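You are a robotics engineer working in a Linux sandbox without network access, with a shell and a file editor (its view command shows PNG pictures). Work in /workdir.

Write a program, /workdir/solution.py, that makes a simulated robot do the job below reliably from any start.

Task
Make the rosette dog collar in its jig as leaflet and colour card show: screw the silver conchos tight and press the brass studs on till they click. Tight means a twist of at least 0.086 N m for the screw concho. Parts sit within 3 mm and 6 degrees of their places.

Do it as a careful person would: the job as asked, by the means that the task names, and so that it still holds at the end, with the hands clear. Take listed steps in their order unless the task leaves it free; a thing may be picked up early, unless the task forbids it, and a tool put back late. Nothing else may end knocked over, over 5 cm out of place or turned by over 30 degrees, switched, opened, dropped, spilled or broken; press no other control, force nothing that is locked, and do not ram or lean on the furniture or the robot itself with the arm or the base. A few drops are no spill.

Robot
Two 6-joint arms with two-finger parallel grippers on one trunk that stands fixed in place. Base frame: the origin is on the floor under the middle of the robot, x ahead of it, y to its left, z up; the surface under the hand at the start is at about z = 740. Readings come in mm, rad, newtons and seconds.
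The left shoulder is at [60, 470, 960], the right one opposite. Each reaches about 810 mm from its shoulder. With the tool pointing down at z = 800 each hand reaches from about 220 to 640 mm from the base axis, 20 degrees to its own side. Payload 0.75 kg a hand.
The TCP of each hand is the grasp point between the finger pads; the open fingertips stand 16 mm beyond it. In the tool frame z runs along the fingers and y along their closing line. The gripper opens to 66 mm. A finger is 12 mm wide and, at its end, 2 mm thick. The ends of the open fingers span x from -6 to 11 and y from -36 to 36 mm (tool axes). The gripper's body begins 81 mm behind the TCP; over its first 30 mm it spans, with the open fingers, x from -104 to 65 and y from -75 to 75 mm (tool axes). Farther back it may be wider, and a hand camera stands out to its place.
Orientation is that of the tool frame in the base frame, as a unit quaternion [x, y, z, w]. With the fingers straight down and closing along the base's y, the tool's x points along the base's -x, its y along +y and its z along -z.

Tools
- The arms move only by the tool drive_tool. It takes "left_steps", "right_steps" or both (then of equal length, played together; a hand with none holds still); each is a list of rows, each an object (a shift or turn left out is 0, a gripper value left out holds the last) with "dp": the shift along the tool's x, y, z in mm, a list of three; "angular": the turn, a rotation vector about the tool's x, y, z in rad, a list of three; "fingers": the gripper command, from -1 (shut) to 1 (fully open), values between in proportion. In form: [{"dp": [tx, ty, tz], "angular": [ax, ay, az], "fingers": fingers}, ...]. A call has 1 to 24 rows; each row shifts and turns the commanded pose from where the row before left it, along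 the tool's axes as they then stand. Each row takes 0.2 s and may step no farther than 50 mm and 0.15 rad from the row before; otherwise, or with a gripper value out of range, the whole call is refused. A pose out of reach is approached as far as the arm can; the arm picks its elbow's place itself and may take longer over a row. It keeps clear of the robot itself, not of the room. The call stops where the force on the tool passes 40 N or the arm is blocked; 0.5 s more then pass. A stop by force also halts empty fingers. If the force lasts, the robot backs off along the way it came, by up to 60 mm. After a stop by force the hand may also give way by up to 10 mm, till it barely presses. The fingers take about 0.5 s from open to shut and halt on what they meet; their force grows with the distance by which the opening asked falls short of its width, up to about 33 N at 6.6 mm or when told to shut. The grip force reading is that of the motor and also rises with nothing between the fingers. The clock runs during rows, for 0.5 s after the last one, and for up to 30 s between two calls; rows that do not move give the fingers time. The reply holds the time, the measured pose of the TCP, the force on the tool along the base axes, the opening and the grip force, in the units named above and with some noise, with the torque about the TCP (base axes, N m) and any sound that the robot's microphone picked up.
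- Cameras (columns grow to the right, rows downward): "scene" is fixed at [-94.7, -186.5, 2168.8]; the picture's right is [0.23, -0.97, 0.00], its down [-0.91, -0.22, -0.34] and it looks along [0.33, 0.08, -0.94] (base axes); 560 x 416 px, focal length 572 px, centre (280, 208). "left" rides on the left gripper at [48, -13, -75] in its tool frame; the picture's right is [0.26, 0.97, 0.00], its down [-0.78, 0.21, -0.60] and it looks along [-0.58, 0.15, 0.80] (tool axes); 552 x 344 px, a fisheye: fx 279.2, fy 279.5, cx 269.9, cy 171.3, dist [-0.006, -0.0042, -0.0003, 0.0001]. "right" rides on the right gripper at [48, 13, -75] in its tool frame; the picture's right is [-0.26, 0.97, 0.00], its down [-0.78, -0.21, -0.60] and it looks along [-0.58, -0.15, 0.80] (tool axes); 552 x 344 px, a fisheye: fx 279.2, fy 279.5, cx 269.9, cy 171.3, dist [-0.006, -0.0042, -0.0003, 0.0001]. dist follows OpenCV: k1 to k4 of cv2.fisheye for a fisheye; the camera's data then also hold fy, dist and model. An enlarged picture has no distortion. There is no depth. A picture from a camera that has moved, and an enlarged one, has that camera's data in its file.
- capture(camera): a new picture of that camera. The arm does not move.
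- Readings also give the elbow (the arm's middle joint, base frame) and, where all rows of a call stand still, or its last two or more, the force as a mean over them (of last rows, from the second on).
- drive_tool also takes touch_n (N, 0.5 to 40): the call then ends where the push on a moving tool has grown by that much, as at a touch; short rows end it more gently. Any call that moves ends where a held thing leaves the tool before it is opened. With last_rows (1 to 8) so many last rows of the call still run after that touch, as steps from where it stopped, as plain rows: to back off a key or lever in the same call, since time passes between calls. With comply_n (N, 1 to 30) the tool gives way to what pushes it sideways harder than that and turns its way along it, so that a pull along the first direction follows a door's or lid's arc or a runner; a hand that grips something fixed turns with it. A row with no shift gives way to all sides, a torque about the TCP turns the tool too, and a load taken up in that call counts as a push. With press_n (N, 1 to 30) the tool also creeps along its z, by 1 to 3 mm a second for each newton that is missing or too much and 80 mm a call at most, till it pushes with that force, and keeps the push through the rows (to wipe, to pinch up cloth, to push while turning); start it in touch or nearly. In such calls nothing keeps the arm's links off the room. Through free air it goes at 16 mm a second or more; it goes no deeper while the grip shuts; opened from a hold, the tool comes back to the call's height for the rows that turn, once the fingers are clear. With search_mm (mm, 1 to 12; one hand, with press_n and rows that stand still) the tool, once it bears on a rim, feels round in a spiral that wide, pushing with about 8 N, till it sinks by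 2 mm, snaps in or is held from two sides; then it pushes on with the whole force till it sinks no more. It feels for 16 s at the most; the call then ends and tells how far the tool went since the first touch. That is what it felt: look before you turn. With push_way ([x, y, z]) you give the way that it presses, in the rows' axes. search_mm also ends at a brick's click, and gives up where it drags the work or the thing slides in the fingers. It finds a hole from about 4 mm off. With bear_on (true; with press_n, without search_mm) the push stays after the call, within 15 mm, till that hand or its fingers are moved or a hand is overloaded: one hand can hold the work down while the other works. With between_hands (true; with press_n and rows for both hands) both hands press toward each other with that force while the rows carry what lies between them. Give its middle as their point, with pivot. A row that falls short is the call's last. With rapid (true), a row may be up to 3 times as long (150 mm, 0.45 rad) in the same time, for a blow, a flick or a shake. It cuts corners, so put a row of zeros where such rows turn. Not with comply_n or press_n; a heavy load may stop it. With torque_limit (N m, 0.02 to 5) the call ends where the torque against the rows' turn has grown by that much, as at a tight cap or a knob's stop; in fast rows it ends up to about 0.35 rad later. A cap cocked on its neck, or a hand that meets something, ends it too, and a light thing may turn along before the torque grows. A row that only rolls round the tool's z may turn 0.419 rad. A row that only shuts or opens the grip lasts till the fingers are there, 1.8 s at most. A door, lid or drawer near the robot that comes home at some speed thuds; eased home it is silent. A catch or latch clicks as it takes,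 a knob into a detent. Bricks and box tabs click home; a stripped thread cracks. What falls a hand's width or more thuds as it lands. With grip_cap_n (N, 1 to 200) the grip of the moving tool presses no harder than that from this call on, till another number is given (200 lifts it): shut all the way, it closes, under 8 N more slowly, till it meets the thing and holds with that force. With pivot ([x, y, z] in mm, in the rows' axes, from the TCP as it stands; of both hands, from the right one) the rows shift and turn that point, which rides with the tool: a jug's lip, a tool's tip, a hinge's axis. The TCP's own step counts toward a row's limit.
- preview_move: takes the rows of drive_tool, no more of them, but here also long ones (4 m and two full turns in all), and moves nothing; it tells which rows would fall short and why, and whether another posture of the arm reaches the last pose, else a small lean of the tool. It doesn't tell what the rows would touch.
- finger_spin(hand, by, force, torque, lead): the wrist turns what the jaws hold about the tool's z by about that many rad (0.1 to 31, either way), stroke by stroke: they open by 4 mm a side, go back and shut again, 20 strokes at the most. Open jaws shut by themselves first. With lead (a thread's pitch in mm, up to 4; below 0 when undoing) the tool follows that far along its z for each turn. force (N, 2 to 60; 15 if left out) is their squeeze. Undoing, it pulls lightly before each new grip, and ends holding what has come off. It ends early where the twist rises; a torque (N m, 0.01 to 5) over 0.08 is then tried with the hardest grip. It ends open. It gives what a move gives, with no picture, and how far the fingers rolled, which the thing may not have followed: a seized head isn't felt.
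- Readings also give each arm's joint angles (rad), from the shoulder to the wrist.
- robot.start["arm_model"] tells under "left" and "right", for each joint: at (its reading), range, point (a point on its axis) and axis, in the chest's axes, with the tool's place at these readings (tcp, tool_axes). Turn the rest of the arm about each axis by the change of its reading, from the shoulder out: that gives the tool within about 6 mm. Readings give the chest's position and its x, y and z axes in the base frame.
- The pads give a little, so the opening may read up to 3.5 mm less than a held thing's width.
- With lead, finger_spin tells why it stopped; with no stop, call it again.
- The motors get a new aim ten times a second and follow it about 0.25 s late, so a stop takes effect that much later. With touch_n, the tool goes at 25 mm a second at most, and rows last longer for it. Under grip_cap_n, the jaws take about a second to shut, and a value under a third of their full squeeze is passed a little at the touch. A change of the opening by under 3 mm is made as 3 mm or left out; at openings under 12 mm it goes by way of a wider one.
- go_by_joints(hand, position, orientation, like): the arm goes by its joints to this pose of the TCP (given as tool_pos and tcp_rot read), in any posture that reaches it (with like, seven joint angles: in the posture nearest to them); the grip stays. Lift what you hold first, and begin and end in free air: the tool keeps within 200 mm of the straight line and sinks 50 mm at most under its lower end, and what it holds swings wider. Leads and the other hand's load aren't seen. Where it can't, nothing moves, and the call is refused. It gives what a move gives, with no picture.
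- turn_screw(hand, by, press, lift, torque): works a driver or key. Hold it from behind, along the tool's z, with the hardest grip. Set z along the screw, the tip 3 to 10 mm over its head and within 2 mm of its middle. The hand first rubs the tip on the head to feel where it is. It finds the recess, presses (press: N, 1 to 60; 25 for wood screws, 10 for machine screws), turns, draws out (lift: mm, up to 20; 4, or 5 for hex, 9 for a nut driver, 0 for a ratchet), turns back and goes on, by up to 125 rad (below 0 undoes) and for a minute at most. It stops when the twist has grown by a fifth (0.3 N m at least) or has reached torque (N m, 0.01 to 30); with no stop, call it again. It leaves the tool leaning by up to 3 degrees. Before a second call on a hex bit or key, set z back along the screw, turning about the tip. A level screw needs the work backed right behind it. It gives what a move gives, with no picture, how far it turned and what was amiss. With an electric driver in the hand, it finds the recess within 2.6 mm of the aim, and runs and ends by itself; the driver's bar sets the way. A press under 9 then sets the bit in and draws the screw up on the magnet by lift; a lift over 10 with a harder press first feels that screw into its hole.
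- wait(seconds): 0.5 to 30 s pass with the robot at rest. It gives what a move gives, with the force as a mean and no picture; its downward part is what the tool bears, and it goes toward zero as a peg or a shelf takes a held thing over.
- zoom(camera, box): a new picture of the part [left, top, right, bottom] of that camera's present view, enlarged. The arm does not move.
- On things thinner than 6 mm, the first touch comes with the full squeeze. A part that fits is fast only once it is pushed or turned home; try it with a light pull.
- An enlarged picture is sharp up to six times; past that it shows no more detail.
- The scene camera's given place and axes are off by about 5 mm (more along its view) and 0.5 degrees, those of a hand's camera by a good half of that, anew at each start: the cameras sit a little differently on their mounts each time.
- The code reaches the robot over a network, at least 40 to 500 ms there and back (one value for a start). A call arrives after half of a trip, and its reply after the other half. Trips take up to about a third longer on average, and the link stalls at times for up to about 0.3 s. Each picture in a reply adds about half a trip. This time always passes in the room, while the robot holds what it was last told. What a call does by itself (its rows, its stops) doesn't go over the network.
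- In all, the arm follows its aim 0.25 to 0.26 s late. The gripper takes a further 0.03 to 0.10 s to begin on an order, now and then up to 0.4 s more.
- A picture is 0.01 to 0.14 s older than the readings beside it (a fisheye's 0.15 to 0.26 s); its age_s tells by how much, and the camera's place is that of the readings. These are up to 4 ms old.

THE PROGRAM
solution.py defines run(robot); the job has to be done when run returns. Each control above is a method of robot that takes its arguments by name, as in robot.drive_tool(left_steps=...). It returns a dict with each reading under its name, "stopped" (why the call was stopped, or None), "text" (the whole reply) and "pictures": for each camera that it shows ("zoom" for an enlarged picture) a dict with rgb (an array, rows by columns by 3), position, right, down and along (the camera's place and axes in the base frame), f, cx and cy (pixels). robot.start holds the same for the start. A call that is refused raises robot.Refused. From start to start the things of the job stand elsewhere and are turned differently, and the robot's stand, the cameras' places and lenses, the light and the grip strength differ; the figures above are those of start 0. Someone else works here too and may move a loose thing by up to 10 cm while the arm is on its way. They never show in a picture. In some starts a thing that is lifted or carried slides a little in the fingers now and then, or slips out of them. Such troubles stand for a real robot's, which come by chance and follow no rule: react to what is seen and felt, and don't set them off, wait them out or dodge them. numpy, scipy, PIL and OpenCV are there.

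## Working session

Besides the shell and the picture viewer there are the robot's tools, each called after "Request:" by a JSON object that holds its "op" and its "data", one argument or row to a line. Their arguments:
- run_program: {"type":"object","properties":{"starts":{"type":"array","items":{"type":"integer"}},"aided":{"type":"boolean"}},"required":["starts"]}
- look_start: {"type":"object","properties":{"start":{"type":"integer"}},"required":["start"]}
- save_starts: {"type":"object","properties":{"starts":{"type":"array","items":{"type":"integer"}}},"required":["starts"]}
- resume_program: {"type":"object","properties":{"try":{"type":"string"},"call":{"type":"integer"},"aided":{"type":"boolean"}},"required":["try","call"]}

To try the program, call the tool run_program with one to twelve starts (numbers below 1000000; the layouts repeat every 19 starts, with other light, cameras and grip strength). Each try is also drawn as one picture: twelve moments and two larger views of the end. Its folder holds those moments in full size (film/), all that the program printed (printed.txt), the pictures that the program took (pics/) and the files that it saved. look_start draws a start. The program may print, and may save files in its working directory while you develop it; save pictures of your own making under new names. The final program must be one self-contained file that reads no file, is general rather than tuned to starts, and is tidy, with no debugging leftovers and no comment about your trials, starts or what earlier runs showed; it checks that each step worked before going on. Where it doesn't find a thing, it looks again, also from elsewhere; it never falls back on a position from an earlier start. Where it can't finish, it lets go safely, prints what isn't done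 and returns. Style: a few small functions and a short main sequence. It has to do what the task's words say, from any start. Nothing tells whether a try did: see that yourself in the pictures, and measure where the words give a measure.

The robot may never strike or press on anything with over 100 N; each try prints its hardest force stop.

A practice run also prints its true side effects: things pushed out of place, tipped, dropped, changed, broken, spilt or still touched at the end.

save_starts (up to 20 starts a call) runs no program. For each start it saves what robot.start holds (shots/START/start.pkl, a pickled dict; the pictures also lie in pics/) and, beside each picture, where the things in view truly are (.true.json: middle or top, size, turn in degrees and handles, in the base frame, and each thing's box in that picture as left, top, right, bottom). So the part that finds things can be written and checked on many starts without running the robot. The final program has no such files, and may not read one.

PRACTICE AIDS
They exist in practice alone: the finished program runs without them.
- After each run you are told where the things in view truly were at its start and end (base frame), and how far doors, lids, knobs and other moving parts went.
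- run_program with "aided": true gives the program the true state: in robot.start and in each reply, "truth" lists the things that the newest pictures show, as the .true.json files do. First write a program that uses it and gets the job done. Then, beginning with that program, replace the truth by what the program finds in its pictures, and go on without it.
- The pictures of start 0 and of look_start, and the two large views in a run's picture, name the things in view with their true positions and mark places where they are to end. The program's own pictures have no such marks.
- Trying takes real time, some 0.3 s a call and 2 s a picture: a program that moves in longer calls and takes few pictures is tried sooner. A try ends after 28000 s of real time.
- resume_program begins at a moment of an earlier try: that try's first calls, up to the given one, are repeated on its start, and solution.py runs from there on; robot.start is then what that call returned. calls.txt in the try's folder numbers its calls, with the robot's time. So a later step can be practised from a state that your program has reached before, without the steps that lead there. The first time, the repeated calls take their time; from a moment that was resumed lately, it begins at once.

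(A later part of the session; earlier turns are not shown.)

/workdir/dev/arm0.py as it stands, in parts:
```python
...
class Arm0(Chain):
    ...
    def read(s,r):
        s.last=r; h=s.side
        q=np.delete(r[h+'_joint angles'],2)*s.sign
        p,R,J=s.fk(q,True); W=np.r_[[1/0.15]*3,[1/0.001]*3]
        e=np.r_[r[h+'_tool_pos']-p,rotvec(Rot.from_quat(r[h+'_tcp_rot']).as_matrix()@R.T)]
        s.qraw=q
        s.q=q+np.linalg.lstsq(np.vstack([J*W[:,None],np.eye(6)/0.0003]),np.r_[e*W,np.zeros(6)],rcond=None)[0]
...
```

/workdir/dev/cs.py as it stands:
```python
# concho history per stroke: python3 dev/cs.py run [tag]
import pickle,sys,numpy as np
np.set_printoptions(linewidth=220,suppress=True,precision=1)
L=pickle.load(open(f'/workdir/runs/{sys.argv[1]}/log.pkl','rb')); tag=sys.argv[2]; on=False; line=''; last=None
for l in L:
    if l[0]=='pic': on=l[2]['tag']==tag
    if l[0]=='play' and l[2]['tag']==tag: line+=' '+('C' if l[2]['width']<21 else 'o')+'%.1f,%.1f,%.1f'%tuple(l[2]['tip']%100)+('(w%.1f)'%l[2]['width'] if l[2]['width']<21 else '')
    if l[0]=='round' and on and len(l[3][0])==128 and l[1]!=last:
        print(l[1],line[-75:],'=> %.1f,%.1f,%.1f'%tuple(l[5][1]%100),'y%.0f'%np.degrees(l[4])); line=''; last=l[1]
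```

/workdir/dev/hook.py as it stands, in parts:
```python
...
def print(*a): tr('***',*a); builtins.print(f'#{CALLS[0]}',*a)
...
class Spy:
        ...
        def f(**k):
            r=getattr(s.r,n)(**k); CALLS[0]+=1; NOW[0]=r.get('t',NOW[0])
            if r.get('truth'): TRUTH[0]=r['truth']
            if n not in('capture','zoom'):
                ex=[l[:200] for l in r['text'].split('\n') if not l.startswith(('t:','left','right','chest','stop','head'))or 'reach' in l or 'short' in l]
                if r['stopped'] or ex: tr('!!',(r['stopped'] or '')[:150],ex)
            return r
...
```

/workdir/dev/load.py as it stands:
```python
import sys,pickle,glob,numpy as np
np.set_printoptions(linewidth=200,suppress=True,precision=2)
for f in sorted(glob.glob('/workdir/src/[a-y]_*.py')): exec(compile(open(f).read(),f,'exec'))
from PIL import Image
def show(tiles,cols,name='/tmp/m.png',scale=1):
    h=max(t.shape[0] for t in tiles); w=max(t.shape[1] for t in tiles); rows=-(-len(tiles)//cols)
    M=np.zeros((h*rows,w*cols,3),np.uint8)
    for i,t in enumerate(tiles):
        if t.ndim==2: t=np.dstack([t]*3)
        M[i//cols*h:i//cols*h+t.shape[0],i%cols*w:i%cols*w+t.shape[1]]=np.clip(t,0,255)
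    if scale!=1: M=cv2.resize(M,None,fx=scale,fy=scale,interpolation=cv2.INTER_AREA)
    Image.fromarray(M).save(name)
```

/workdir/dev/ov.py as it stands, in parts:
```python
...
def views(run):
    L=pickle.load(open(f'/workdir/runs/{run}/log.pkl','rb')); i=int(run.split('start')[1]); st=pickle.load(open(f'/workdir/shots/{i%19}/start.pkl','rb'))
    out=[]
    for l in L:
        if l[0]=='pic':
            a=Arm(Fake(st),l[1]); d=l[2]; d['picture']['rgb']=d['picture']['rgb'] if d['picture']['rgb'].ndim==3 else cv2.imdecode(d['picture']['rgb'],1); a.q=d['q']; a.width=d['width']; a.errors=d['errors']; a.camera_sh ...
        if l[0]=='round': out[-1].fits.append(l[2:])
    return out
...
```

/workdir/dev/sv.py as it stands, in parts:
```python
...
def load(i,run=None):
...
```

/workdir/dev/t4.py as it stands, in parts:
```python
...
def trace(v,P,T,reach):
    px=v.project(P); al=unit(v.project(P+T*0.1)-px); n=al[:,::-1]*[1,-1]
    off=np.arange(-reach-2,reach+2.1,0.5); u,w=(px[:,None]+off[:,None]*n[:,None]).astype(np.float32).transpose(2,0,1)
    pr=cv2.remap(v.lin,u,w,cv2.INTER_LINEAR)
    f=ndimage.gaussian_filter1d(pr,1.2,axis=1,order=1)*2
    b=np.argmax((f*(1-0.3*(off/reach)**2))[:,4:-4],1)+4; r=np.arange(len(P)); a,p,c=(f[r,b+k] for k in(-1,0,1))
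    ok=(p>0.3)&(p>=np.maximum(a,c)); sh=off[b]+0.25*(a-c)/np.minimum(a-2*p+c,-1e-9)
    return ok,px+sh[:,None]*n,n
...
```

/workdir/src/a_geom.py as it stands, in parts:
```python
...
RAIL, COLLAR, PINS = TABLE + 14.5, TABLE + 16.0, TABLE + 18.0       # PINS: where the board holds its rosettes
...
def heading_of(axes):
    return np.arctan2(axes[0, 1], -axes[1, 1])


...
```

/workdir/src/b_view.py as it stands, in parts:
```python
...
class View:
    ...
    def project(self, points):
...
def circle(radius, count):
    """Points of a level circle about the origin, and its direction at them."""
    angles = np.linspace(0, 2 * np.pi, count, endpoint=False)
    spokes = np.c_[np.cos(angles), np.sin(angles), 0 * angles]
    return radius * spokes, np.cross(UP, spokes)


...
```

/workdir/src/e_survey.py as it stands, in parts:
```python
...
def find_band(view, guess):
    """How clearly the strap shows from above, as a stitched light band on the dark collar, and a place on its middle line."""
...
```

Request:
{"op": "run_program", "data": {
  "starts": [60,62,64,68,70,71,72,73,74,77,80,88]
}}

```text
start 60: the program ran to its end; ended at 3239 s after 1536 calls; force stops 0; side effects: none; picture: runs/052_start60/film.png
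truly, at the start (base frame, mm): face strap middle [439.0, -32.0, 756.0], turned -89.0 degrees; large leather rosette middle [443.0, 243.0, 760.0], turned -114.0 degrees; large leather rosette middle [419.0, 190.0, 760.0], turned -114.0 degrees; large leather rosette middle [466.0, 297.0, 760.0], turned -114.0 degrees; small leather rosette middle [364.0, 215.0, 760.0], turned -114.0 degrees; small leather rosette middle [411.0, 321.0, 760.0], turned -114.0 degrees; small leather rosette middle [388.0, 268.0, 760.0], turned -114.0 degrees; screw concho middle [343.0, -168.0, 745.0], turned 134.0 degrees; screw concho middle [383.0, -110.0, 745.0], turned 17.0 degrees; screw concho middle [422.0, -335.0, 745.0], turned -161.0 degrees; brass stud middle [386.0, -47.0, 746.0], turned 87.0 degrees; brass stud middle [396.0, -222.0, 746.0], turned 108.0 degrees; brass stud middle [552.0, 246.0, 746.0], turned -37.0 degrees; brass stud middle [470.0, -318.0, 746.0], turned 118.0 degrees; brass stud middle [430.0, -282.0, 746.0], turned 13.0 degrees; brass stud middle [371.0, -332.0, 746.0], turned -75.0 degrees
truly, at the end (base frame, mm): face strap middle [538.0, -28.0, 759.0], turned -90.0 degrees; large leather rosette middle [538.0, 58.0, 764.0], turned -179.0 degrees; large leather rosette middle [537.0, -28.0, 764.0], turned -60.0 degrees; large leather rosette middle [538.0, -112.0, 763.0], turned 178.0 degrees; small leather rosette middle [538.0, 57.0, 769.0], turned -60.0 degrees; small leather rosette middle [537.0, -27.0, 768.0], turned 149.0 degrees; small leather rosette middle [538.0, -112.0, 768.0], turned -149.0 degrees; screw concho middle [537.0, -112.0, 775.0], turned 132.0 degrees; screw concho middle [537.0, 58.0, 776.0], turned -5.0 degrees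; screw concho middle [537.0, -27.0, 776.0], turned -101.0 degrees; brass stud middle [537.0, 125.0, 769.0], turned 94.0 degrees; brass stud middle [537.0, -69.0, 767.0], turned 65.0 degrees; brass stud middle [537.0, 98.0, 768.0], turned -54.0 degrees; brass stud middle [537.0, -152.0, 767.0], turned 151.0 degrees; brass stud middle [537.0, 15.0, 768.0], turned 108.0 degrees; brass stud middle [537.0, -179.0, 767.0], turned -96.0 degrees
truly, parts that move: door lever turns from 0 (shut) to 40 (open) degrees: -0 at the start, -0 to -0 on the way, -0 at the end
#1536 The collar is done.
#1536 t 3239 cpu 419

start 62: the program ran to its end; ended at 3195 s after 1505 calls; force stops 0; side effects: none; picture: runs/052_start62/film.png
truly, at the start (base frame, mm): face strap middle [507.0, -24.0, 756.0], turned -87.0 degrees; large leather rosette middle [502.0, 263.0, 760.0], turned -92.0 degrees; large leather rosette middle [500.0, 205.0, 760.0], turned -92.0 degrees; large leather rosette middle [504.0, 321.0, 760.0], turned -92.0 degrees; small leather rosette middle [440.0, 207.0, 760.0], turned -92.0 degrees; small leather rosette middle [444.0, 323.0, 760.0], turned -92.0 degrees; small leather rosette middle [442.0, 265.0, 760.0], turned -92.0 degrees; screw concho middle [639.0, -459.0, 745.0], turned -166.0 degrees; screw concho middle [481.0, -275.0, 745.0], turned 48.0 degrees; screw concho middle [586.0, -403.0, 745.0], turned 23.0 degrees; brass stud middle [396.0, 384.0, 746.0], turned 122.0 degrees; brass stud middle [386.0, 165.0, 746.0], turned -60.0 degrees; brass stud middle [405.0, 51.0, 746.0], turned 5.0 degrees; brass stud middle [392.0, -58.0, 746.0], turned -111.0 degrees; brass stud middle [366.0, -107.0, 746.0], turned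 -123.0 degrees; brass stud middle [493.0, -208.0, 746.0], turned -87.0 degrees
truly, at the end (base frame, mm): face strap middle [587.0, -29.0, 758.0], turned -90.0 degrees; large leather rosette middle [587.0, 56.0, 762.0], turned -150.0 degrees; large leather rosette middle [587.0, -29.0, 762.0], turned 179.0 degrees; large leather rosette middle [587.0, -115.0, 762.0], turned -120.0 degrees; small leather rosette middle [587.0, 56.0, 767.0], turned -150.0 degrees; small leather rosette middle [587.0, -29.0, 767.0], turned 151.0 degrees; small leather rosette middle [587.0, -115.0, 767.0], turned -121.0 degrees; screw concho middle [587.0, -30.0, 774.0], turned -139.0 degrees; screw concho middle [587.0, 55.0, 774.0], turned 0.0 degrees; screw concho middle [587.0, -115.0, 774.0], turned 34.0 degrees; brass stud middle [587.0, 95.0, 766.0], turned 35.0 degrees; brass stud middle [587.0, -182.0, 766.0], turned -77.0 degrees; brass stud middle [587.0, 13.0, 766.0], turned 22.0 degrees; brass stud middle [587.0, 122.0, 766.0], turned -83.0 degrees; brass stud middle [587.0, -155.0, 766.0], turned 149.0 degrees; brass stud middle [587.0, -72.0, 766.0], turned -126.0 degrees
truly, parts that move: light switch rocker turns from -7 (shut) to 7 (open) degrees: 7 at the start, 7 to 7 on the way, 7 at the end; door lever turns from 0 (shut) to 40 (open) degrees: -0 at the start, -0 to -0 on the way, -0 at the end
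#1505 The collar is done.
#1505 t 3195 cpu 424

start 64: the program ran to its end; ended at 3118 s after 1561 calls; force stops 0; side effects: none; picture: runs/052_start64/film.png
truly, at the start (base frame, mm): face strap middle [414.0, -47.0, 756.0], turned -86.0 degrees; large leather rosette middle [425.0, 280.0, 760.0], turned -85.0 degrees; large leather rosette middle [430.0, 223.0, 760.0], turned -85.0 degrees; large leather rosette middle [419.0, 338.0, 760.0], turned -85.0 degrees; small leather rosette middle [370.0, 217.0, 760.0], turned -85.0 degrees; small leather rosette middle [359.0, 332.0, 760.0], turned -85.0 degrees; small leather rosette middle [365.0, 275.0, 760.0], turned -85.0 degrees; screw concho middle [444.0, -322.0, 745.0], turned -50.0 degrees; screw concho middle [438.0, -248.0, 745.0], turned -106.0 degrees; screw concho middle [397.0, -359.0, 745.0], turned 135.0 degrees; brass stud middle [336.0, 70.0, 746.0], turned 152.0 degrees; brass stud middle [351.0, -72.0, 746.0], turned -61.0 degrees; brass stud middle [564.0, 294.0, 746.0], turned -83.0 degrees; brass stud middle [396.0, -252.0, 746.0], turned -108.0 degrees; brass stud middle [390.0, -296.0, 746.0], turned -103.0 degrees; brass stud middle [470.0, 62.0, 746.0], turned -65.0 degrees
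truly, at the end (base frame, mm): face strap middle [537.0, -30.0, 758.0], turned -90.0 degrees; large leather rosette middle [536.0, 55.0, 762.0], turned -151.0 degrees; large leather rosette middle [537.0, -31.0, 762.0], turned -29.0 degrees; large leather rosette middle [538.0, -115.0, 762.0], turned -120.0 degrees; small leather rosette middle [536.0, 55.0, 767.0], turned -30.0 degrees; small leather rosette middle [537.0, -31.0, 767.0], turned 151.0 degrees; small leather rosette middle [537.0, -115.0, 767.0], turned -120.0 degrees; screw concho middle [537.0, -30.0, 774.0], turned 1.0 degrees; screw concho middle [537.0, 55.0, 774.0], turned -178.0 degrees; screw concho middle [537.0, -115.0, 774.0], turned 170.0 degrees; brass stud middle [537.0, -155.0, 766.0], turned 145.0 degrees; brass stud middle [537.0, 122.0, 766.0], turned -43.0 degrees; brass stud middle [537.0, 95.0, 766.0], turned -120.0 degrees; brass stud middle [537.0, -73.0, 766.0], turned -153.0 degrees; brass stud middle [537.0, 12.0, 766.0], turned -159.0 degrees; brass stud middle [537.0, -182.0, 766.0], turned -110.0 degrees
truly, parts that move: door lever turns from 0 (shut) to 40 (open) degrees: -0 at the start, -0 to -0 on the way, -0 at the end
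#1468 stud on post 8: the stud on post 8 does not click
#1561 The collar is done.
#1561 t 3118 cpu 419

start 68: the program ran to its end; ended at 2903 s after 1340 calls; force stops 0; side effects: none; picture: runs/052_start68/film.png
truly, at the start (base frame, mm): face strap middle [407.0, 3.0, 756.0], turned -95.0 degrees; large leather rosette middle [379.0, 335.0, 760.0], turned -96.0 degrees; large leather rosette middle [373.0, 277.0, 760.0], turned -96.0 degrees; large leather rosette middle [385.0, 392.0, 760.0], turned -96.0 degrees; small leather rosette middle [314.0, 283.0, 760.0], turned -96.0 degrees; small leather rosette middle [325.0, 398.0, 760.0], turned -96.0 degrees; small leather rosette middle [319.0, 340.0, 760.0], turned -96.0 degrees; screw concho middle [423.0, -400.0, 745.0], turned -110.0 degrees; screw concho middle [343.0, -340.0, 745.0], turned 154.0 degrees; screw concho middle [341.0, -84.0, 745.0], turned -14.0 degrees; brass stud middle [384.0, 222.0, 746.0], turned -2.0 degrees; brass stud middle [440.0, -278.0, 746.0], turned 100.0 degrees; brass stud middle [330.0, 113.0, 746.0], turned -107.0 degrees; brass stud middle [303.0, -2.0, 746.0], turned 62.0 degrees; brass stud middle [415.0, -238.0, 746.0], turned -72.0 degrees; brass stud middle [291.0, 172.0, 746.0], turned 61.0 degrees
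truly, at the end (base frame, mm): face strap middle [488.0, 20.0, 758.0], turned -90.0 degrees; large leather rosette middle [488.0, 105.0, 762.0], turned -150.0 degrees; large leather rosette middle [488.0, 20.0, 762.0], turned -61.0 degrees; large leather rosette middle [488.0, -65.0, 762.0], turned 152.0 degrees; small leather rosette middle [488.0, 105.0, 767.0], turned -150.0 degrees; small leather rosette middle [487.0, 20.0, 767.0], turned 179.0 degrees; small leather rosette middle [487.0, -65.0, 767.0], turned 122.0 degrees; screw concho middle [487.0, 21.0, 774.0], turned -55.0 degrees; screw concho middle [487.0, -64.0, 774.0], turned -180.0 degrees; screw concho middle [487.0, 106.0, 774.0], turned -3.0 degrees; brass stud middle [487.0, 173.0, 766.0], turned -15.0 degrees; brass stud middle [487.0, -104.0, 766.0], turned -106.0 degrees; brass stud middle [487.0, 63.0, 766.0], turned -74.0 degrees; brass stud middle [487.0, 146.0, 766.0], turned 78.0 degrees; brass stud middle [487.0, -22.0, 766.0], turned -5.0 degrees; brass stud middle [487.0, -131.0, 766.0], turned 62.0 degrees
truly, parts that move: light switch rocker turns from -7 (shut) to 7 (open) degrees: 7 at the start, 7 to 7 on the way, 7 at the end
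#1263 stud on post 8: the part does not find its post
#1340 The collar is done.
#1340 t 2903 cpu 409

start 70: the program ran to its end; ended at 3053 s after 1432 calls; force stops 0; side effects: none; picture: runs/052_start70/film.png
truly, at the start (base frame, mm): face strap middle [394.0, 108.0, 756.0], turned -85.0 degrees; large leather rosette middle [382.0, 413.0, 760.0], turned -82.0 degrees; large leather rosette middle [390.0, 355.0, 760.0], turned -82.0 degrees; large leather rosette middle [374.0, 470.0, 760.0], turned -82.0 degrees; small leather rosette middle [330.0, 347.0, 760.0], turned -82.0 degrees; small leather rosette middle [314.0, 462.0, 760.0], turned -82.0 degrees; small leather rosette middle [322.0, 405.0, 760.0], turned -82.0 degrees; screw concho middle [287.0, 18.0, 745.0], turned 73.0 degrees; screw concho middle [546.0, -229.0, 745.0], turned -146.0 degrees; screw concho middle [419.0, -274.0, 745.0], turned 112.0 degrees; brass stud middle [338.0, 73.0, 746.0], turned 42.0 degrees; brass stud middle [411.0, -103.0, 746.0], turned -168.0 degrees; brass stud middle [363.0, -137.0, 746.0], turned -141.0 degrees; brass stud middle [332.0, 168.0, 746.0], turned -54.0 degrees; brass stud middle [329.0, 281.0, 746.0], turned -69.0 degrees; brass stud middle [305.0, -160.0, 746.0], turned 122.0 degrees
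truly, at the end (base frame, mm): face strap middle [487.0, 71.0, 758.0], turned -90.0 degrees; large leather rosette middle [487.0, 155.0, 762.0], turned -118.0 degrees; large leather rosette middle [488.0, 70.0, 762.0], turned -147.0 degrees; large leather rosette middle [487.0, -15.0, 762.0], turned 151.0 degrees; small leather rosette middle [487.0, 155.0, 767.0], turned -121.0 degrees; small leather rosette middle [487.0, 70.0, 767.0], turned -178.0 degrees; small leather rosette middle [487.0, -16.0, 767.0], turned 179.0 degrees; screw concho middle [487.0, 155.0, 774.0], turned -154.0 degrees; screw concho middle [487.0, -15.0, 774.0], turned -144.0 degrees; screw concho middle [487.0, 70.0, 774.0], turned 17.0 degrees; brass stud middle [487.0, 27.0, 766.0], turned 153.0 degrees; brass stud middle [487.0, -82.0, 766.0], turned -171.0 degrees; brass stud middle [487.0, 112.0, 766.0], turned -117.0 degrees; brass stud middle [487.0, -55.0, 766.0], turned 77.0 degrees; letter h slug middle [452.0, -580.0, 751.0], turned -90.0 degrees; letter n slug middle [382.0, -580.0, 751.0], turned -90.0 degrees
#1432 The collar is done.
#1432 t 3053 cpu 414

start 71: the program ran to its end; ended at 3306 s after 1579 calls; force stops 0; side effects: none; picture: runs/052_start71/film.png
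truly, at the start (base frame, mm): face strap middle [443.0, -26.0, 756.0], turned -93.0 degrees; large leather rosette middle [420.0, 322.0, 760.0], turned -92.0 degrees; large leather rosette middle [418.0, 264.0, 760.0], turned -92.0 degrees; large leather rosette middle [422.0, 379.0, 760.0], turned -92.0 degrees; small leather rosette middle [358.0, 265.0, 760.0], turned -92.0 degrees; small leather rosette middle [362.0, 381.0, 760.0], turned -92.0 degrees; small leather rosette middle [360.0, 323.0, 760.0], turned -92.0 degrees; screw concho middle [466.0, -264.0, 745.0], turned 61.0 degrees; screw concho middle [409.0, -254.0, 745.0], turned 143.0 degrees; screw concho middle [368.0, -334.0, 745.0], turned 165.0 degrees; brass stud middle [346.0, -83.0, 746.0], turned -111.0 degrees; brass stud middle [381.0, -66.0, 746.0], turned -140.0 degrees; brass stud middle [440.0, 191.0, 746.0], turned 177.0 degrees; brass stud middle [370.0, -17.0, 746.0], turned -160.0 degrees; brass stud middle [492.0, 34.0, 746.0], turned -85.0 degrees; brass stud middle [347.0, 113.0, 746.0], turned -36.0 degrees
truly, at the end (base frame, mm): face strap middle [536.0, 19.0, 758.0], turned -90.0 degrees; large leather rosette middle [537.0, 104.0, 762.0], turned -147.0 degrees; large leather rosette middle [537.0, 19.0, 762.0], turned -33.0 degrees; large leather rosette middle [537.0, -66.0, 762.0], turned 150.0 degrees; small leather rosette middle [537.0, 104.0, 767.0], turned -57.0 degrees; small leather rosette middle [537.0, 19.0, 767.0], turned 147.0 degrees; small leather rosette middle [537.0, -66.0, 767.0], turned 150.0 degrees; screw concho middle [537.0, 20.0, 774.0], turned 92.0 degrees; screw concho middle [537.0, 105.0, 774.0], turned 73.0 degrees; screw concho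 middle [536.0, -65.0, 774.0], turned -147.0 degrees; brass stud middle [536.0, -23.0, 766.0], turned -166.0 degrees; brass stud middle [536.0, 145.0, 766.0], turned -121.0 degrees; brass stud middle [536.0, -132.0, 766.0], turned 164.0 degrees; brass stud middle [536.0, 172.0, 766.0], turned -136.0 degrees; brass stud middle [536.0, 62.0, 766.0], turned -86.0 degrees; brass stud middle [536.0, -105.0, 766.0], turned -52.0 degrees
truly, parts that move: door lever turns from 0 (shut) to 40 (open) degrees: -0 at the start, -0 to -0 on the way, -0 at the end
#1519 stud on post 9: the stud on post 9 does not click
#1548 stud on post 9: the stud on post 9 does not click
#1579 The collar is done.
#1579 t 3306 cpu 424

start 72: the program ran to its end; ended at 2760 s after 1424 calls; force stops 0; side effects: none; picture: runs/052_start72/film.png
truly, at the start (base frame, mm): face strap middle [401.0, -15.0, 756.0], turned -89.0 degrees; large leather rosette middle [387.0, 296.0, 760.0], turned -92.0 degrees; large leather rosette middle [384.0, 238.0, 760.0], turned -92.0 degrees; large leather rosette middle [389.0, 354.0, 760.0], turned -92.0 degrees; small leather rosette middle [324.0, 240.0, 760.0], turned -92.0 degrees; small leather rosette middle [329.0, 356.0, 760.0], turned -92.0 degrees; small leather rosette middle [327.0, 298.0, 760.0], turned -92.0 degrees; screw concho middle [343.0, 140.0, 745.0], turned -76.0 degrees; screw concho middle [307.0, 74.0, 745.0], turned -157.0 degrees; screw concho middle [389.0, -331.0, 745.0], turned -26.0 degrees; brass stud middle [272.0, -60.0, 746.0], turned -29.0 degrees; brass stud middle [567.0, 289.0, 746.0], turned -54.0 degrees; brass stud middle [271.0, 300.0, 746.0], turned -82.0 degrees; brass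 stud middle [345.0, -159.0, 746.0], turned -1.0 degrees; brass stud middle [301.0, -303.0, 746.0], turned 42.0 degrees; brass stud middle [378.0, -215.0, 746.0], turned -154.0 degrees
truly, at the end (base frame, mm): face strap middle [488.0, 19.0, 758.0], turned -90.0 degrees; large leather rosette middle [487.0, 105.0, 762.0], turned -123.0 degrees; large leather rosette middle [487.0, 20.0, 762.0], turned -150.0 degrees; large leather rosette middle [487.0, -64.0, 762.0], turned 150.0 degrees; small leather rosette middle [488.0, 106.0, 767.0], turned -63.0 degrees; small leather rosette middle [487.0, 20.0, 767.0], turned -179.0 degrees; small leather rosette middle [487.0, -64.0, 767.0], turned 149.0 degrees; screw concho middle [487.0, 105.0, 774.0], turned -146.0 degrees; screw concho middle [487.0, 20.0, 774.0], turned 128.0 degrees; screw concho middle [487.0, -65.0, 774.0], turned -7.0 degrees; brass stud middle [487.0, 63.0, 766.0], turned -2.0 degrees; brass stud middle [487.0, 145.0, 766.0], turned -19.0 degrees; brass stud middle [487.0, -105.0, 766.0], turned -28.0 degrees; brass stud middle [487.0, -22.0, 766.0], turned -10.0 degrees; brass stud middle [487.0, -132.0, 766.0], turned -176.0 degrees; colour card middle [642.0, -338.0, 808.0], turned -105.0 degrees
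#1424 The collar is done.
#1424 t 2760 cpu 406

start 73: the program ran to its end; ended at 2621 s after 1340 calls; force stops 0; side effects: none; picture: runs/052_start73/film.png
truly, at the start (base frame, mm): face strap middle [405.0, 26.0, 756.0], turned -93.0 degrees; large leather rosette middle [396.0, 356.0, 760.0], turned -90.0 degrees; large leather rosette middle [396.0, 298.0, 760.0], turned -90.0 degrees; large leather rosette middle [397.0, 414.0, 760.0], turned -90.0 degrees; small leather rosette middle [336.0, 298.0, 760.0], turned -90.0 degrees; small leather rosette middle [337.0, 414.0, 760.0], turned -90.0 degrees; small leather rosette middle [336.0, 356.0, 760.0], turned -90.0 degrees; screw concho middle [459.0, -328.0, 745.0], turned -21.0 degrees; screw concho middle [454.0, -276.0, 745.0], turned 6.0 degrees; screw concho middle [325.0, 34.0, 745.0], turned 124.0 degrees; brass stud middle [295.0, 196.0, 746.0], turned -28.0 degrees; brass stud middle [340.0, 172.0, 746.0], turned 98.0 degrees; brass stud middle [429.0, -207.0, 746.0], turned 67.0 degrees; brass stud middle [355.0, -212.0, 746.0], turned 70.0 degrees; brass stud middle [341.0, -132.0, 746.0], turned -5.0 degrees; brass stud middle [302.0, -128.0, 746.0], turned 137.0 degrees
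truly, at the end (base frame, mm): face strap middle [488.0, 20.0, 758.0], turned -90.0 degrees; large leather rosette middle [488.0, 105.0, 762.0], turned -148.0 degrees; large leather rosette middle [488.0, 21.0, 762.0], turned -148.0 degrees; large leather rosette middle [488.0, -65.0, 762.0], turned 151.0 degrees; small leather rosette middle [488.0, 105.0, 767.0], turned -148.0 degrees; small leather rosette middle [488.0, 21.0, 767.0], turned -178.0 degrees; small leather rosette middle [487.0, -65.0, 767.0], turned 122.0 degrees; screw concho middle [487.0, 21.0, 774.0], turned 29.0 degrees; screw concho middle [487.0, -64.0, 774.0], turned 11.0 degrees; screw concho middle [487.0, 106.0, 774.0], turned 43.0 degrees; brass stud middle [487.0, 146.0, 766.0], turned 87.0 degrees; brass stud middle [487.0, -22.0, 766.0], turned 118.0 degrees; brass stud middle [487.0, -131.0, 766.0], turned 50.0 degrees; brass stud middle [487.0, -104.0, 766.0], turned -37.0 degrees; brass stud middle [487.0, 63.0, 766.0], turned 156.0 degrees; door lever middle [714.0, 662.0, 1021.0], turned to -0.0 degrees (shut 0.0, open 40.0)
truly, parts that move: light switch rocker turns from -7 (shut) to 7 (open) degrees: 7 at the start, 7 to 7 on the way, 7 at the end; door lever turns from 0 (shut) to 40 (open) degrees: -0 at the start, -0 to -0 on the way, -0 at the end
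#1340 The collar is done.
#1340 t 2621 cpu 407

start 74: the program ran to its end; ended at 3165 s after 1550 calls; force stops 0; side effects: none; picture: runs/052_start74/film.png
truly, at the start (base frame, mm): face strap middle [360.0, -70.0, 756.0], turned -88.0 degrees; large leather rosette middle [345.0, 243.0, 760.0], turned -95.0 degrees; large leather rosette middle [340.0, 185.0, 760.0], turned -95.0 degrees; large leather rosette middle [350.0, 301.0, 760.0], turned -95.0 degrees; small leather rosette middle [280.0, 190.0, 760.0], turned -95.0 degrees; small leather rosette middle [290.0, 306.0, 760.0], turned -95.0 degrees; small leather rosette middle [285.0, 248.0, 760.0], turned -95.0 degrees; screw concho middle [245.0, -384.0, 745.0], turned 23.0 degrees; screw concho middle [235.0, -323.0, 745.0], turned -82.0 degrees; screw concho middle [287.0, -97.0, 745.0], turned 25.0 degrees; brass stud middle [258.0, 5.0, 746.0], turned 83.0 degrees; brass stud middle [290.0, 93.0, 746.0], turned 145.0 degrees; brass stud middle [265.0, -30.0, 746.0], turned -51.0 degrees; brass stud middle [299.0, -305.0, 746.0], turned 140.0 degrees; brass stud middle [353.0, -487.0, 746.0], turned 101.0 degrees; brass stud middle [293.0, -197.0, 746.0], turned 53.0 degrees
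truly, at the end (base frame, mm): face strap middle [437.0, -80.0, 758.0], turned -90.0 degrees; large leather rosette middle [438.0, 5.0, 762.0], turned -149.0 degrees; large leather rosette middle [437.0, -80.0, 762.0], turned -177.0 degrees; large leather rosette middle [437.0, -165.0, 762.0], turned -122.0 degrees; small leather rosette middle [438.0, 6.0, 767.0], turned -59.0 degrees; small leather rosette middle [437.0, -80.0, 767.0], turned 151.0 degrees; small leather rosette middle [437.0, -165.0, 767.0], turned -122.0 degrees; screw concho middle [437.0, -79.0, 774.0], turned 61.0 degrees; screw concho middle [437.0, -164.0, 774.0], turned -3.0 degrees; screw concho middle [437.0, 6.0, 774.0], turned 79.0 degrees; brass stud middle [437.0, 46.0, 766.0], turned 122.0 degrees; brass stud middle [437.0, -204.0, 766.0], turned 134.0 degrees; brass stud middle [437.0, 73.0, 766.0], turned -30.0 degrees; brass stud middle [437.0, -37.0, 766.0], turned -161.0 degrees; brass stud middle [437.0, -231.0, 766.0], turned 170.0 degrees; brass stud middle [437.0, -122.0, 766.0], turned 85.0 degrees
#1550 The collar is done.
#1550 t 3165 cpu 424

start 77: the program ran to its end; ended at 2933 s after 1346 calls; force stops 0; side effects: none; picture: runs/052_start77/film.png
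truly, at the start (base frame, mm): face strap middle [342.0, 31.0, 756.0], turned -88.0 degrees; large leather rosette middle [342.0, 311.0, 760.0], turned -103.0 degrees; large leather rosette middle [329.0, 255.0, 760.0], turned -103.0 degrees; large leather rosette middle [356.0, 368.0, 760.0], turned -103.0 degrees; small leather rosette middle [271.0, 269.0, 760.0], turned -103.0 degrees; small leather rosette middle [297.0, 382.0, 760.0], turned -103.0 degrees; small leather rosette middle [284.0, 325.0, 760.0], turned -103.0 degrees; screw concho middle [317.0, -243.0, 745.0], turned 10.0 degrees; screw concho middle [411.0, -391.0, 745.0], turned -170.0 degrees; screw concho middle [280.0, -202.0, 745.0], turned 30.0 degrees; brass stud middle [468.0, 367.0, 746.0], turned -83.0 degrees; brass stud middle [391.0, -47.0, 746.0], turned -108.0 degrees; brass stud middle [261.0, -14.0, 746.0], turned 43.0 degrees; brass stud middle [359.0, -166.0, 746.0], turned -148.0 degrees; brass stud middle [240.0, 151.0, 746.0], turned -132.0 degrees; brass stud middle [284.0, 151.0, 746.0], turned -114.0 degrees
truly, at the end (base frame, mm): face strap middle [438.0, 19.0, 758.0], turned -90.0 degrees; large leather rosette middle [437.0, 105.0, 762.0], turned -147.0 degrees; large leather rosette middle [437.0, 20.0, 762.0], turned -150.0 degrees; large leather rosette middle [438.0, -65.0, 762.0], turned 151.0 degrees; small leather rosette middle [437.0, 105.0, 767.0], turned -60.0 degrees; small leather rosette middle [437.0, 21.0, 767.0], turned 177.0 degrees; small leather rosette middle [437.0, -64.0, 767.0], turned 152.0 degrees; screw concho middle [437.0, 105.0, 774.0], turned 68.0 degrees; screw concho middle [437.0, -65.0, 774.0], turned -146.0 degrees; screw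 concho middle [437.0, 20.0, 774.0], turned 87.0 degrees; brass stud middle [437.0, 63.0, 766.0], turned -133.0 degrees; brass stud middle [437.0, 145.0, 766.0], turned -61.0 degrees; brass stud middle [437.0, 172.0, 766.0], turned 80.0 degrees; brass stud middle [437.0, -132.0, 766.0], turned -138.0 degrees; brass stud middle [437.0, -22.0, 766.0], turned -72.0 degrees; brass stud middle [437.0, -105.0, 766.0], turned -116.0 degrees
#1346 The collar is done.
#1346 t 2933 cpu 410

start 80: the program ran to its end; ended at 2651 s after 1319 calls; force stops 0; side effects: none; picture: runs/052_start80/film.png
truly, at the start (base frame, mm): face strap middle [352.0, 57.0, 756.0], turned -96.0 degrees; large leather rosette middle [340.0, 409.0, 760.0], turned -80.0 degrees; large leather rosette middle [351.0, 352.0, 760.0], turned -80.0 degrees; large leather rosette middle [330.0, 467.0, 760.0], turned -80.0 degrees; small leather rosette middle [292.0, 342.0, 760.0], turned -80.0 degrees; small leather rosette middle [271.0, 456.0, 760.0], turned -80.0 degrees; small leather rosette middle [281.0, 399.0, 760.0], turned -80.0 degrees; screw concho middle [258.0, 29.0, 745.0], turned -152.0 degrees; screw concho middle [300.0, -222.0, 745.0], turned 14.0 degrees; screw concho middle [362.0, -308.0, 745.0], turned -158.0 degrees; brass stud middle [228.0, 91.0, 746.0], turned -57.0 degrees; brass stud middle [288.0, 264.0, 746.0], turned 21.0 degrees; brass stud middle [267.0, -115.0, 746.0], turned -39.0 degrees; brass stud middle [338.0, -104.0, 746.0], turned 56.0 degrees; brass stud middle [232.0, 136.0, 746.0], turned -96.0 degrees; brass stud middle [362.0, -173.0, 746.0], turned 168.0 degrees
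truly, at the end (base frame, mm): face strap middle [438.0, 69.0, 758.0], turned -90.0 degrees; large leather rosette middle [438.0, 155.0, 762.0], turned -121.0 degrees; large leather rosette middle [438.0, 71.0, 762.0], turned -120.0 degrees; large leather rosette middle [438.0, -14.0, 762.0], turned 180.0 degrees; small leather rosette middle [438.0, 155.0, 767.0], turned -121.0 degrees; small leather rosette middle [438.0, 70.0, 767.0], turned -179.0 degrees; small leather rosette middle [437.0, -14.0, 767.0], turned 179.0 degrees; screw concho middle [437.0, 155.0, 774.0], turned -9.0 degrees; screw concho middle [437.0, -15.0, 774.0], turned 43.0 degrees; screw concho middle [438.0, 70.0, 774.0], turned -93.0 degrees; brass stud middle [438.0, 222.0, 766.0], turned -20.0 degrees; brass stud middle [438.0, 195.0, 766.0], turned -1.0 degrees; brass stud middle [438.0, 113.0, 766.0], turned -38.0 degrees; brass stud middle [438.0, -82.0, 766.0], turned 35.0 degrees; brass stud middle [438.0, -55.0, 766.0], turned -48.0 degrees; brass stud middle [438.0, 28.0, 766.0], turned -133.0 degrees
#1319 The collar is done.
#1319 t 2651 cpu 411

start 88: the program ran to its end; ended at 559 s after 197 calls; force stops 0; side effects: none; picture: runs/052_start88/film.png
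truly, at the start (base frame, mm): face strap middle [488.0, 78.0, 756.0], turned -102.0 degrees; large leather rosette middle [504.0, 348.0, 760.0], turned -89.0 degrees; large leather rosette middle [506.0, 290.0, 760.0], turned -89.0 degrees; large leather rosette middle [503.0, 406.0, 760.0], turned -89.0 degrees; small leather rosette middle [446.0, 289.0, 760.0], turned -89.0 degrees; small leather rosette middle [443.0, 405.0, 760.0], turned -89.0 degrees; small leather rosette middle [444.0, 347.0, 760.0], turned -89.0 degrees; screw concho middle [415.0, 51.0, 745.0], turned -8.0 degrees; screw concho middle [393.0, -223.0, 745.0], turned -141.0 degrees; screw concho middle [490.0, -123.0, 745.0], turned -128.0 degrees; brass stud middle [376.0, 329.0, 746.0], turned 41.0 degrees; brass stud middle [407.0, 211.0, 746.0], turned 66.0 degrees; brass stud middle [398.0, -139.0, 746.0], turned 38.0 degrees; brass stud middle [468.0, -195.0, 746.0], turned -171.0 degrees; brass stud middle [623.0, -310.0, 746.0], turned 82.0 degrees; brass stud middle [507.0, -181.0, 746.0], turned 159.0 degrees
truly, at the end (base frame, mm): face strap middle [587.0, 71.0, 758.0], turned -90.0 degrees; large leather rosette middle [588.0, 155.0, 762.0], turned -149.0 degrees; large leather rosette middle [506.0, 290.0, 760.0], turned -89.0 degrees; large leather rosette middle [503.0, 406.0, 760.0], turned -89.0 degrees; small leather rosette middle [446.0, 289.0, 760.0], turned -89.0 degrees; small leather rosette middle [443.0, 405.0, 760.0], turned -89.0 degrees; screw concho middle [415.0, 51.0, 745.0], turned -8.0 degrees; screw concho middle [393.0, -223.0, 745.0], turned -141.0 degrees; screw concho middle [490.0, -123.0, 745.0], turned -128.0 degrees; brass stud middle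 [376.0, 329.0, 746.0], turned 41.0 degrees; brass stud middle [407.0, 211.0, 746.0], turned 66.0 degrees; brass stud middle [398.0, -139.0, 746.0], turned 38.0 degrees; brass stud middle [468.0, -195.0, 746.0], turned -171.0 degrees; letter n slug middle [482.0, -580.0, 751.0], turned -90.0 degrees; letter t slug middle [482.0, -635.0, 751.0], turned -90.0 degrees; letter h slug middle [552.0, -580.0, 751.0], turned -90.0 degrees
#141 large red rosette: the leather does not show at post 5
#148 large red rosette: the leather does not show at post 5
#156 large red rosette: the leather does not show at post 5
#163 large red rosette: the leather does not show at post 5
#171 large red rosette: the leather does not show at post 5
#179 large red rosette: the leather does not show at post 5
#187 large red rosette: the leather does not show at post 5
#195 large red rosette: the leather does not show at post 5
#197 Not done: large red rosette, large purple rosette, small yellow rosette, small white rosette, small orange rosette, concho on post 3, concho on post 5, concho on post 7, stud on post 1, stud on post 2, stud on post 4, stud on post 6, stud on post 8, stud on post 9
#197 t 559 cpu 66
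```

```bash
cd /workdir; sed -n '/===== large red/,$p' runs/052_start88/trace.txt | cut -c1-170 | head -12; python3 - <<'E'
exec(open('/workdir/dev/ov.py').read().split("if __name__")[0])
T=[]
for v in views('052_start88'):
    if v.tag in('large red rosette','large teal rosette') and not v.fisheye and v.call<160:
        L=pickle.load(open('/workdir/runs/052_start88/log.pkl','rb')) if not T else L
        import gzip; st=pickle.load(gzip.open(sorted(glob.glob('/workdir/runs/052_start88/state1*.pkl'))[0])); jig=st['bench']['jig']
        g=np.r_[jig+[0,0 if 'red' in v.tag else 85],COLLAR+4]; c,p=find_band(v,g); print(v.call,v.tag,v.arm.side,'%.2f'%c,p-g,v.eye-g,np.degrees(heading_of(v.tool)))
        im=v.rgb.copy()
        for u in v.project(np.array([g+[x,y,0] for x in(-12,12) for y in range(-12,13,2)])): cv2.circle(im,tuple(int(k) for k in u),2,(0,255,0),-1)
        T.append(cv2.resize(im,(400,400)))
show(T[-4:],4)
E
```

```text
#135 ===== large red rosette t 388 cpu 48
#138 sight red fish [509.59 286.01 752.97] d [-0.5   0.18  3.97] yaw 0.0 c 0.91
#141 *** large red rosette: the leather does not show at post 5
#145 sight red fish [509.55 286.5  753.45] d [ 0.11 -0.69  4.45] yaw 0.0 c 0.92
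#148 *** large red rosette: the leather does not show at post 5
#153 sight red fish [509.6  286.08 753.66] d [ 0.19 -0.15  4.66] yaw 0.0 c 0.92
#156 *** large red rosette: the leather does not show at post 5
#160 sight red fish [510.12 286.37 753.32] d [-0.68  0.52  4.32] yaw 0.0 c 0.92
#163 *** large red rosette: the leather does not show at post 5
#168 sight red fish [510.07 286.51 753.36] d [0.15 0.22 4.36] yaw 0.0 c 0.92
#171 *** large red rosette: the leather does not show at post 5
#176 sight red fish [509.97 286.08 753.94] d [-0.03 -0.26  4.94] yaw 0.0 c 0.92
104 large teal rosette left 0.95 [ 5.6   0.01 -2.4 ] [ -0.18  -0.75 137.65] 6.056345737567706
111 large teal rosette left 0.00 [-3.63 -4.78 -2.74] [-93.62 189.24 108.53] 66.20400159001123
121 large teal rosette left 0.03 [ 2.37 -0.03 -0.3 ] [ -8.07  11.91 121.97] 6.061057780739616
135 large teal rosette left 0.35 [2.19 0.58 5.96] [ -8.89  12.65 130.4 ] 6.13169785017877
141 large red rosette left 0.62 [5.96 0.   4.2 ] [ -1.24   0.11 138.69] -17.920792100096488
148 large red rosette left 0.67 [5.99 0.01 0.9 ] [ -1.43   1.67 136.65] -17.99310359093169
156 large red rosette left 0.62 [6.   0.03 3.9 ] [ -0.04   0.91 138.64] -18.034931535451495
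```

View /tmp/m.png

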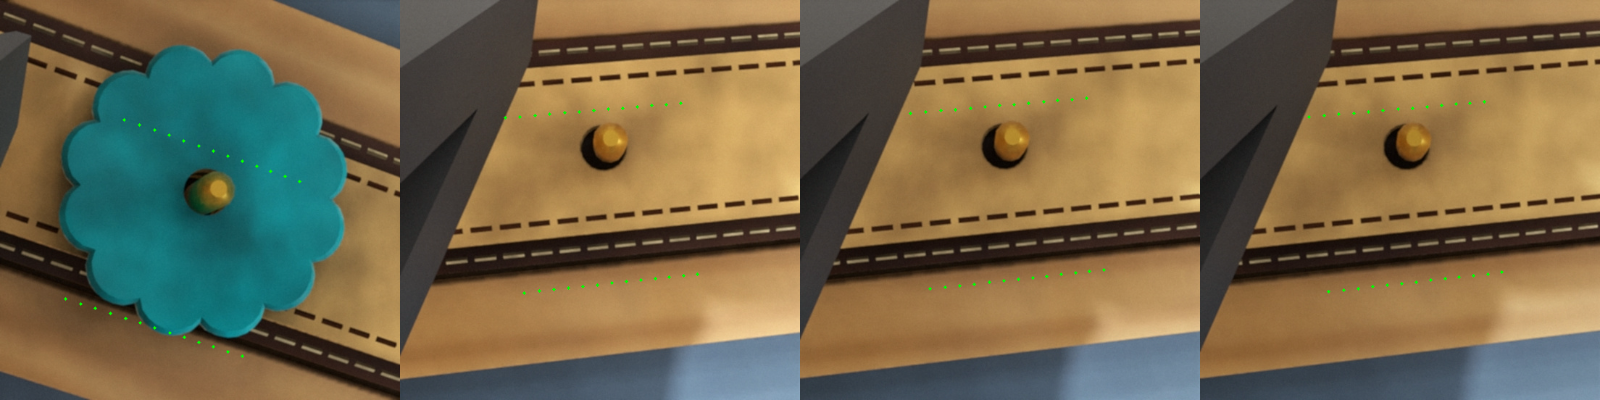

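```bash
cd /workdir; cat > dev/t57.py <<'E'
import re,glob,numpy as np,collections
np.set_printoptions(linewidth=200,suppress=True,precision=1)
D=collections.defaultdict(list); C=collections.defaultdict(list)
vec=lambda s:np.array(s.split(),float)
for d in sorted(glob.glob('/workdir/runs/04[569]_*')+glob.glob('/workdir/runs/05[2-9]_*')+glob.glob('/workdir/runs/0[6-9]*')):
    prev=''
    for l in open(d+'/trace.txt'):
        w=l.split()
        if len(w)<3: continue
        k=None
        if w[1]=='level': k='level'; v=vec(re.findall(r'\[(.*?)\]',l)[0])
        elif w[1] in('post','long','sight'):
            k=' '.join(w[1:2] if w[1]=='post' else w[1:3] if w[1]=='long' else [w[1],w[2] if w[2] in('concho','stud') else 'rosette',w[3]]); v=vec(re.findall(r'\[(.*?)\]',l)[1]); C[k].append(float(w[-1]))
        if k: D[k].append((v,d[-11:]+w[0]))
for k,a in D.items():
    V=np.array([x[0] for x in a]); print(k,len(a),'max',*['%.1f(%s)'%(V[np.abs(V[:,i]).argmax(),i],a[np.abs(V[:,i]).argmax()][1]) for i in range(3)],'sd',V.std(0),'c',np.percentile(C[k],[0,1,5,50]).round(2).tolist() if C[k] else '')
E
python3 dev/t57.py
```

```text
long jig 37 max 6.8(052_start88#63) -4.4(045_start50#57) 3.7(046_start44#57) sd [2.2 1.6 1.4] c [0.57, 0.6, 0.66, 0.73]
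long strap 219 max 3.8(052_start73#62) -7.5(052_start88#67) -3.8(046_start69#62) sd [0.8 1.  0.9] c [0.29, 0.65, 0.7, 0.84]
sight rosette fish 463 max -2.3(052_start74#354) -2.3(045_start50#229) -19.6(049_start55#339) sd [0.7 0.7 7.3] c [0.7, 0.72, 0.77, 0.87]
level 746 max 7.2(046_start69#270) -5.8(049_start57#469) -6.0(052_start71#1502) sd [1.6 1.5 1.4] c 
post 510 max -4.3(049_start58#458) 6.1(045_start52#812) 0.0(045_start39#96) sd [0.6 1.5 0. ] c [0.22, 0.6, 0.67, 0.8]
sight rosette zoom 1290 max 7.2(046_start69#269) -5.8(049_start57#468) 10.8(049_start57#239) sd [1.  1.3 2.1] c [0.11, 0.38, 0.51, 0.88]
sight concho fish 218 max -1.3(045_start39#667) 1.0(046_start54#318) 0.1(045_start51#474) sd [0.4 0.3 0.1] c [0.42, 0.48, 0.58, 0.68]
sight concho zoom 11686 max 4.0(045_start52#812) -7.3(049_start58#458) -5.5(049_start55#416) sd [0.3 0.3 0.5] c [0.49, 0.64, 0.76, 0.9]
sight stud fish 393 max 1.4(046_start48#1408) -0.9(049_start56#1135) -0.1(045_start39#823) sd [0.4 0.3 0.1] c [0.77, 0.85, 0.89, 0.94]
sight stud zoom 446 max -4.9(046_start41#1108) -3.6(046_start54#1010) -4.6(046_start41#1192) sd [0.8 0.7 1.3] c [0.0, 0.39, 0.44, 0.92]
```

```bash
cd /workdir; grep -E "=====|level" runs/052_start60/trace.txt | cut -c1-90 | awk '/=====/{printf "\n%s %s %s %s %s: ",$1,$3,$4,$5,$6; next}{printf " %s %s h%s %s %s %s %s;",$3,$4,$6,$9,$10,$11,$12}'; echo; for t in 3 5 7; do python3 dev/cs.py 052_start60 "concho on post $t" | awk '{printf "%s:%s ", $1,$(NF-1)}' | sed 's/\([0-9]*\):/\n\1:/g' | awk 'NR%4==2' | tr '\n' ' '; echo; done
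```

```text
#0 survey of the bench: 
#54 face strap t 156: 
#90 large teal rosette t:  2 left h-6 [ 0.59 -0. -2.4;
#125 large red rosette t:  4 left h-69 [ 0.85 -0. -0.9;
#161 large purple rosette t:  6 right h90 [ 1.71 -0.03 -2.4;
#228 small yellow rosette t:  2 left h-75 [ 1.17 -1.31 -1.71];
#262 small white rosette t:  4 left h-24 [ 0.01 -1.33 -1.91];
#300 small orange rosette t:  6 right h75 [ 0.91 -1.64 -2.42];
#356 concho on post 3:  2 left h-87 [ 0.22 -1.64 -1.85]; 2 left h-27 [-0.65 -1.52 -2.62] ; 2 left h6 [-0.06 -2.4 -2.06] ;
#623 concho on post 5:  4 right h3 [-1.3 -2.21 -1.73] ; 4 right h51 [-0.35 -1.62 -2.8 ]; 4 right h84 [ 0.44 -1.32 -3.41];
#971 concho on post 7:  6 right h-24 [-2.38 -0.12 -3.35] ; 6 right h66 [-0.7 -1.32 -2.24] ; 6 right h99 [-0.1 -1.5 -2.52] ;
#1312 stud on post 1:  0 left h-87 [ 0.94 -0.01 -1.5;
#1348 stud on post 2:  1 left h-84 [ 1.15 -0.01 -1.5;
#1386 stud on post 4:  3 right h30 [-0.6 -0.05 -2.4 ];
#1422 stud on post 6:  5 right h81 [ 0.65 0. -1.5;
#1461 stud on post 8:  7 right h-27 [-0.11 -0.04 -2.1 ];
#1497 stud on post 9:  8 right h96 [ 2.56 0. -3.;
#1533 clearing the hands t: 
372:75.9,91.9,39.6  417:30.5,54.5,72.1  429:30.4,54.7,71.6  441:31.3,53.8,71.4  453:31.1,55.3,71.1  465:31.3,54.0,71.0  477:31.4,54.0,70.5  489:31.2,54.0,70.3  501:31.5,54.1,69.8  513:31.1,54.2,69.9  528:31.3,54.2,69.5  540:30.9,54.1,69.3  554:30.5,54.8,68.8  566:30.4,54.6,68.8  578:30.4,54.4,68.5  590:31.2,54.1,68.4  602:30.3,54.3,68.1  614:31.5,54.0,67.9  
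642:13.9,66.9,36.1  717:30.1,70.0,70.4  729:30.1,69.6,70.4  741:29.8,69.9,70.0  753:30.0,70.1,69.7  765:29.6,69.9,69.5  777:30.1,69.9,69.1  789:30.1,69.8,68.8  801:29.9,69.9,68.7  813:29.7,69.9,68.8  825:29.9,69.6,68.4  837:29.7,69.9,68.2  869:29.8,69.9,67.8  881:30.0,69.8,67.5  910:30.0,69.8,66.7  938:29.8,69.8,66.9  950:30.1,70.4,66.6  962:30.0,70.7,66.7  
986:33.4,35.2,36.9  1058:30.6,84.7,70.7  1090:31.2,85.4,70.1  1106:31.4,85.0,70.0  1118:30.8,84.6,69.6  1130:31.0,85.1,68.7  1142:30.2,84.7,69.0  1154:30.3,84.8,69.0  1166:30.5,84.5,68.4  1178:30.8,84.8,68.4  1190:30.2,84.7,68.0  1202:30.3,84.6,67.7  1214:30.4,84.5,67.7  1226:30.7,84.7,67.4  1267:30.7,85.2,67.1  1279:30.7,84.5,66.9  1291:30.6,84.4,66.1  1303:30.7,85.4,66.6  
```

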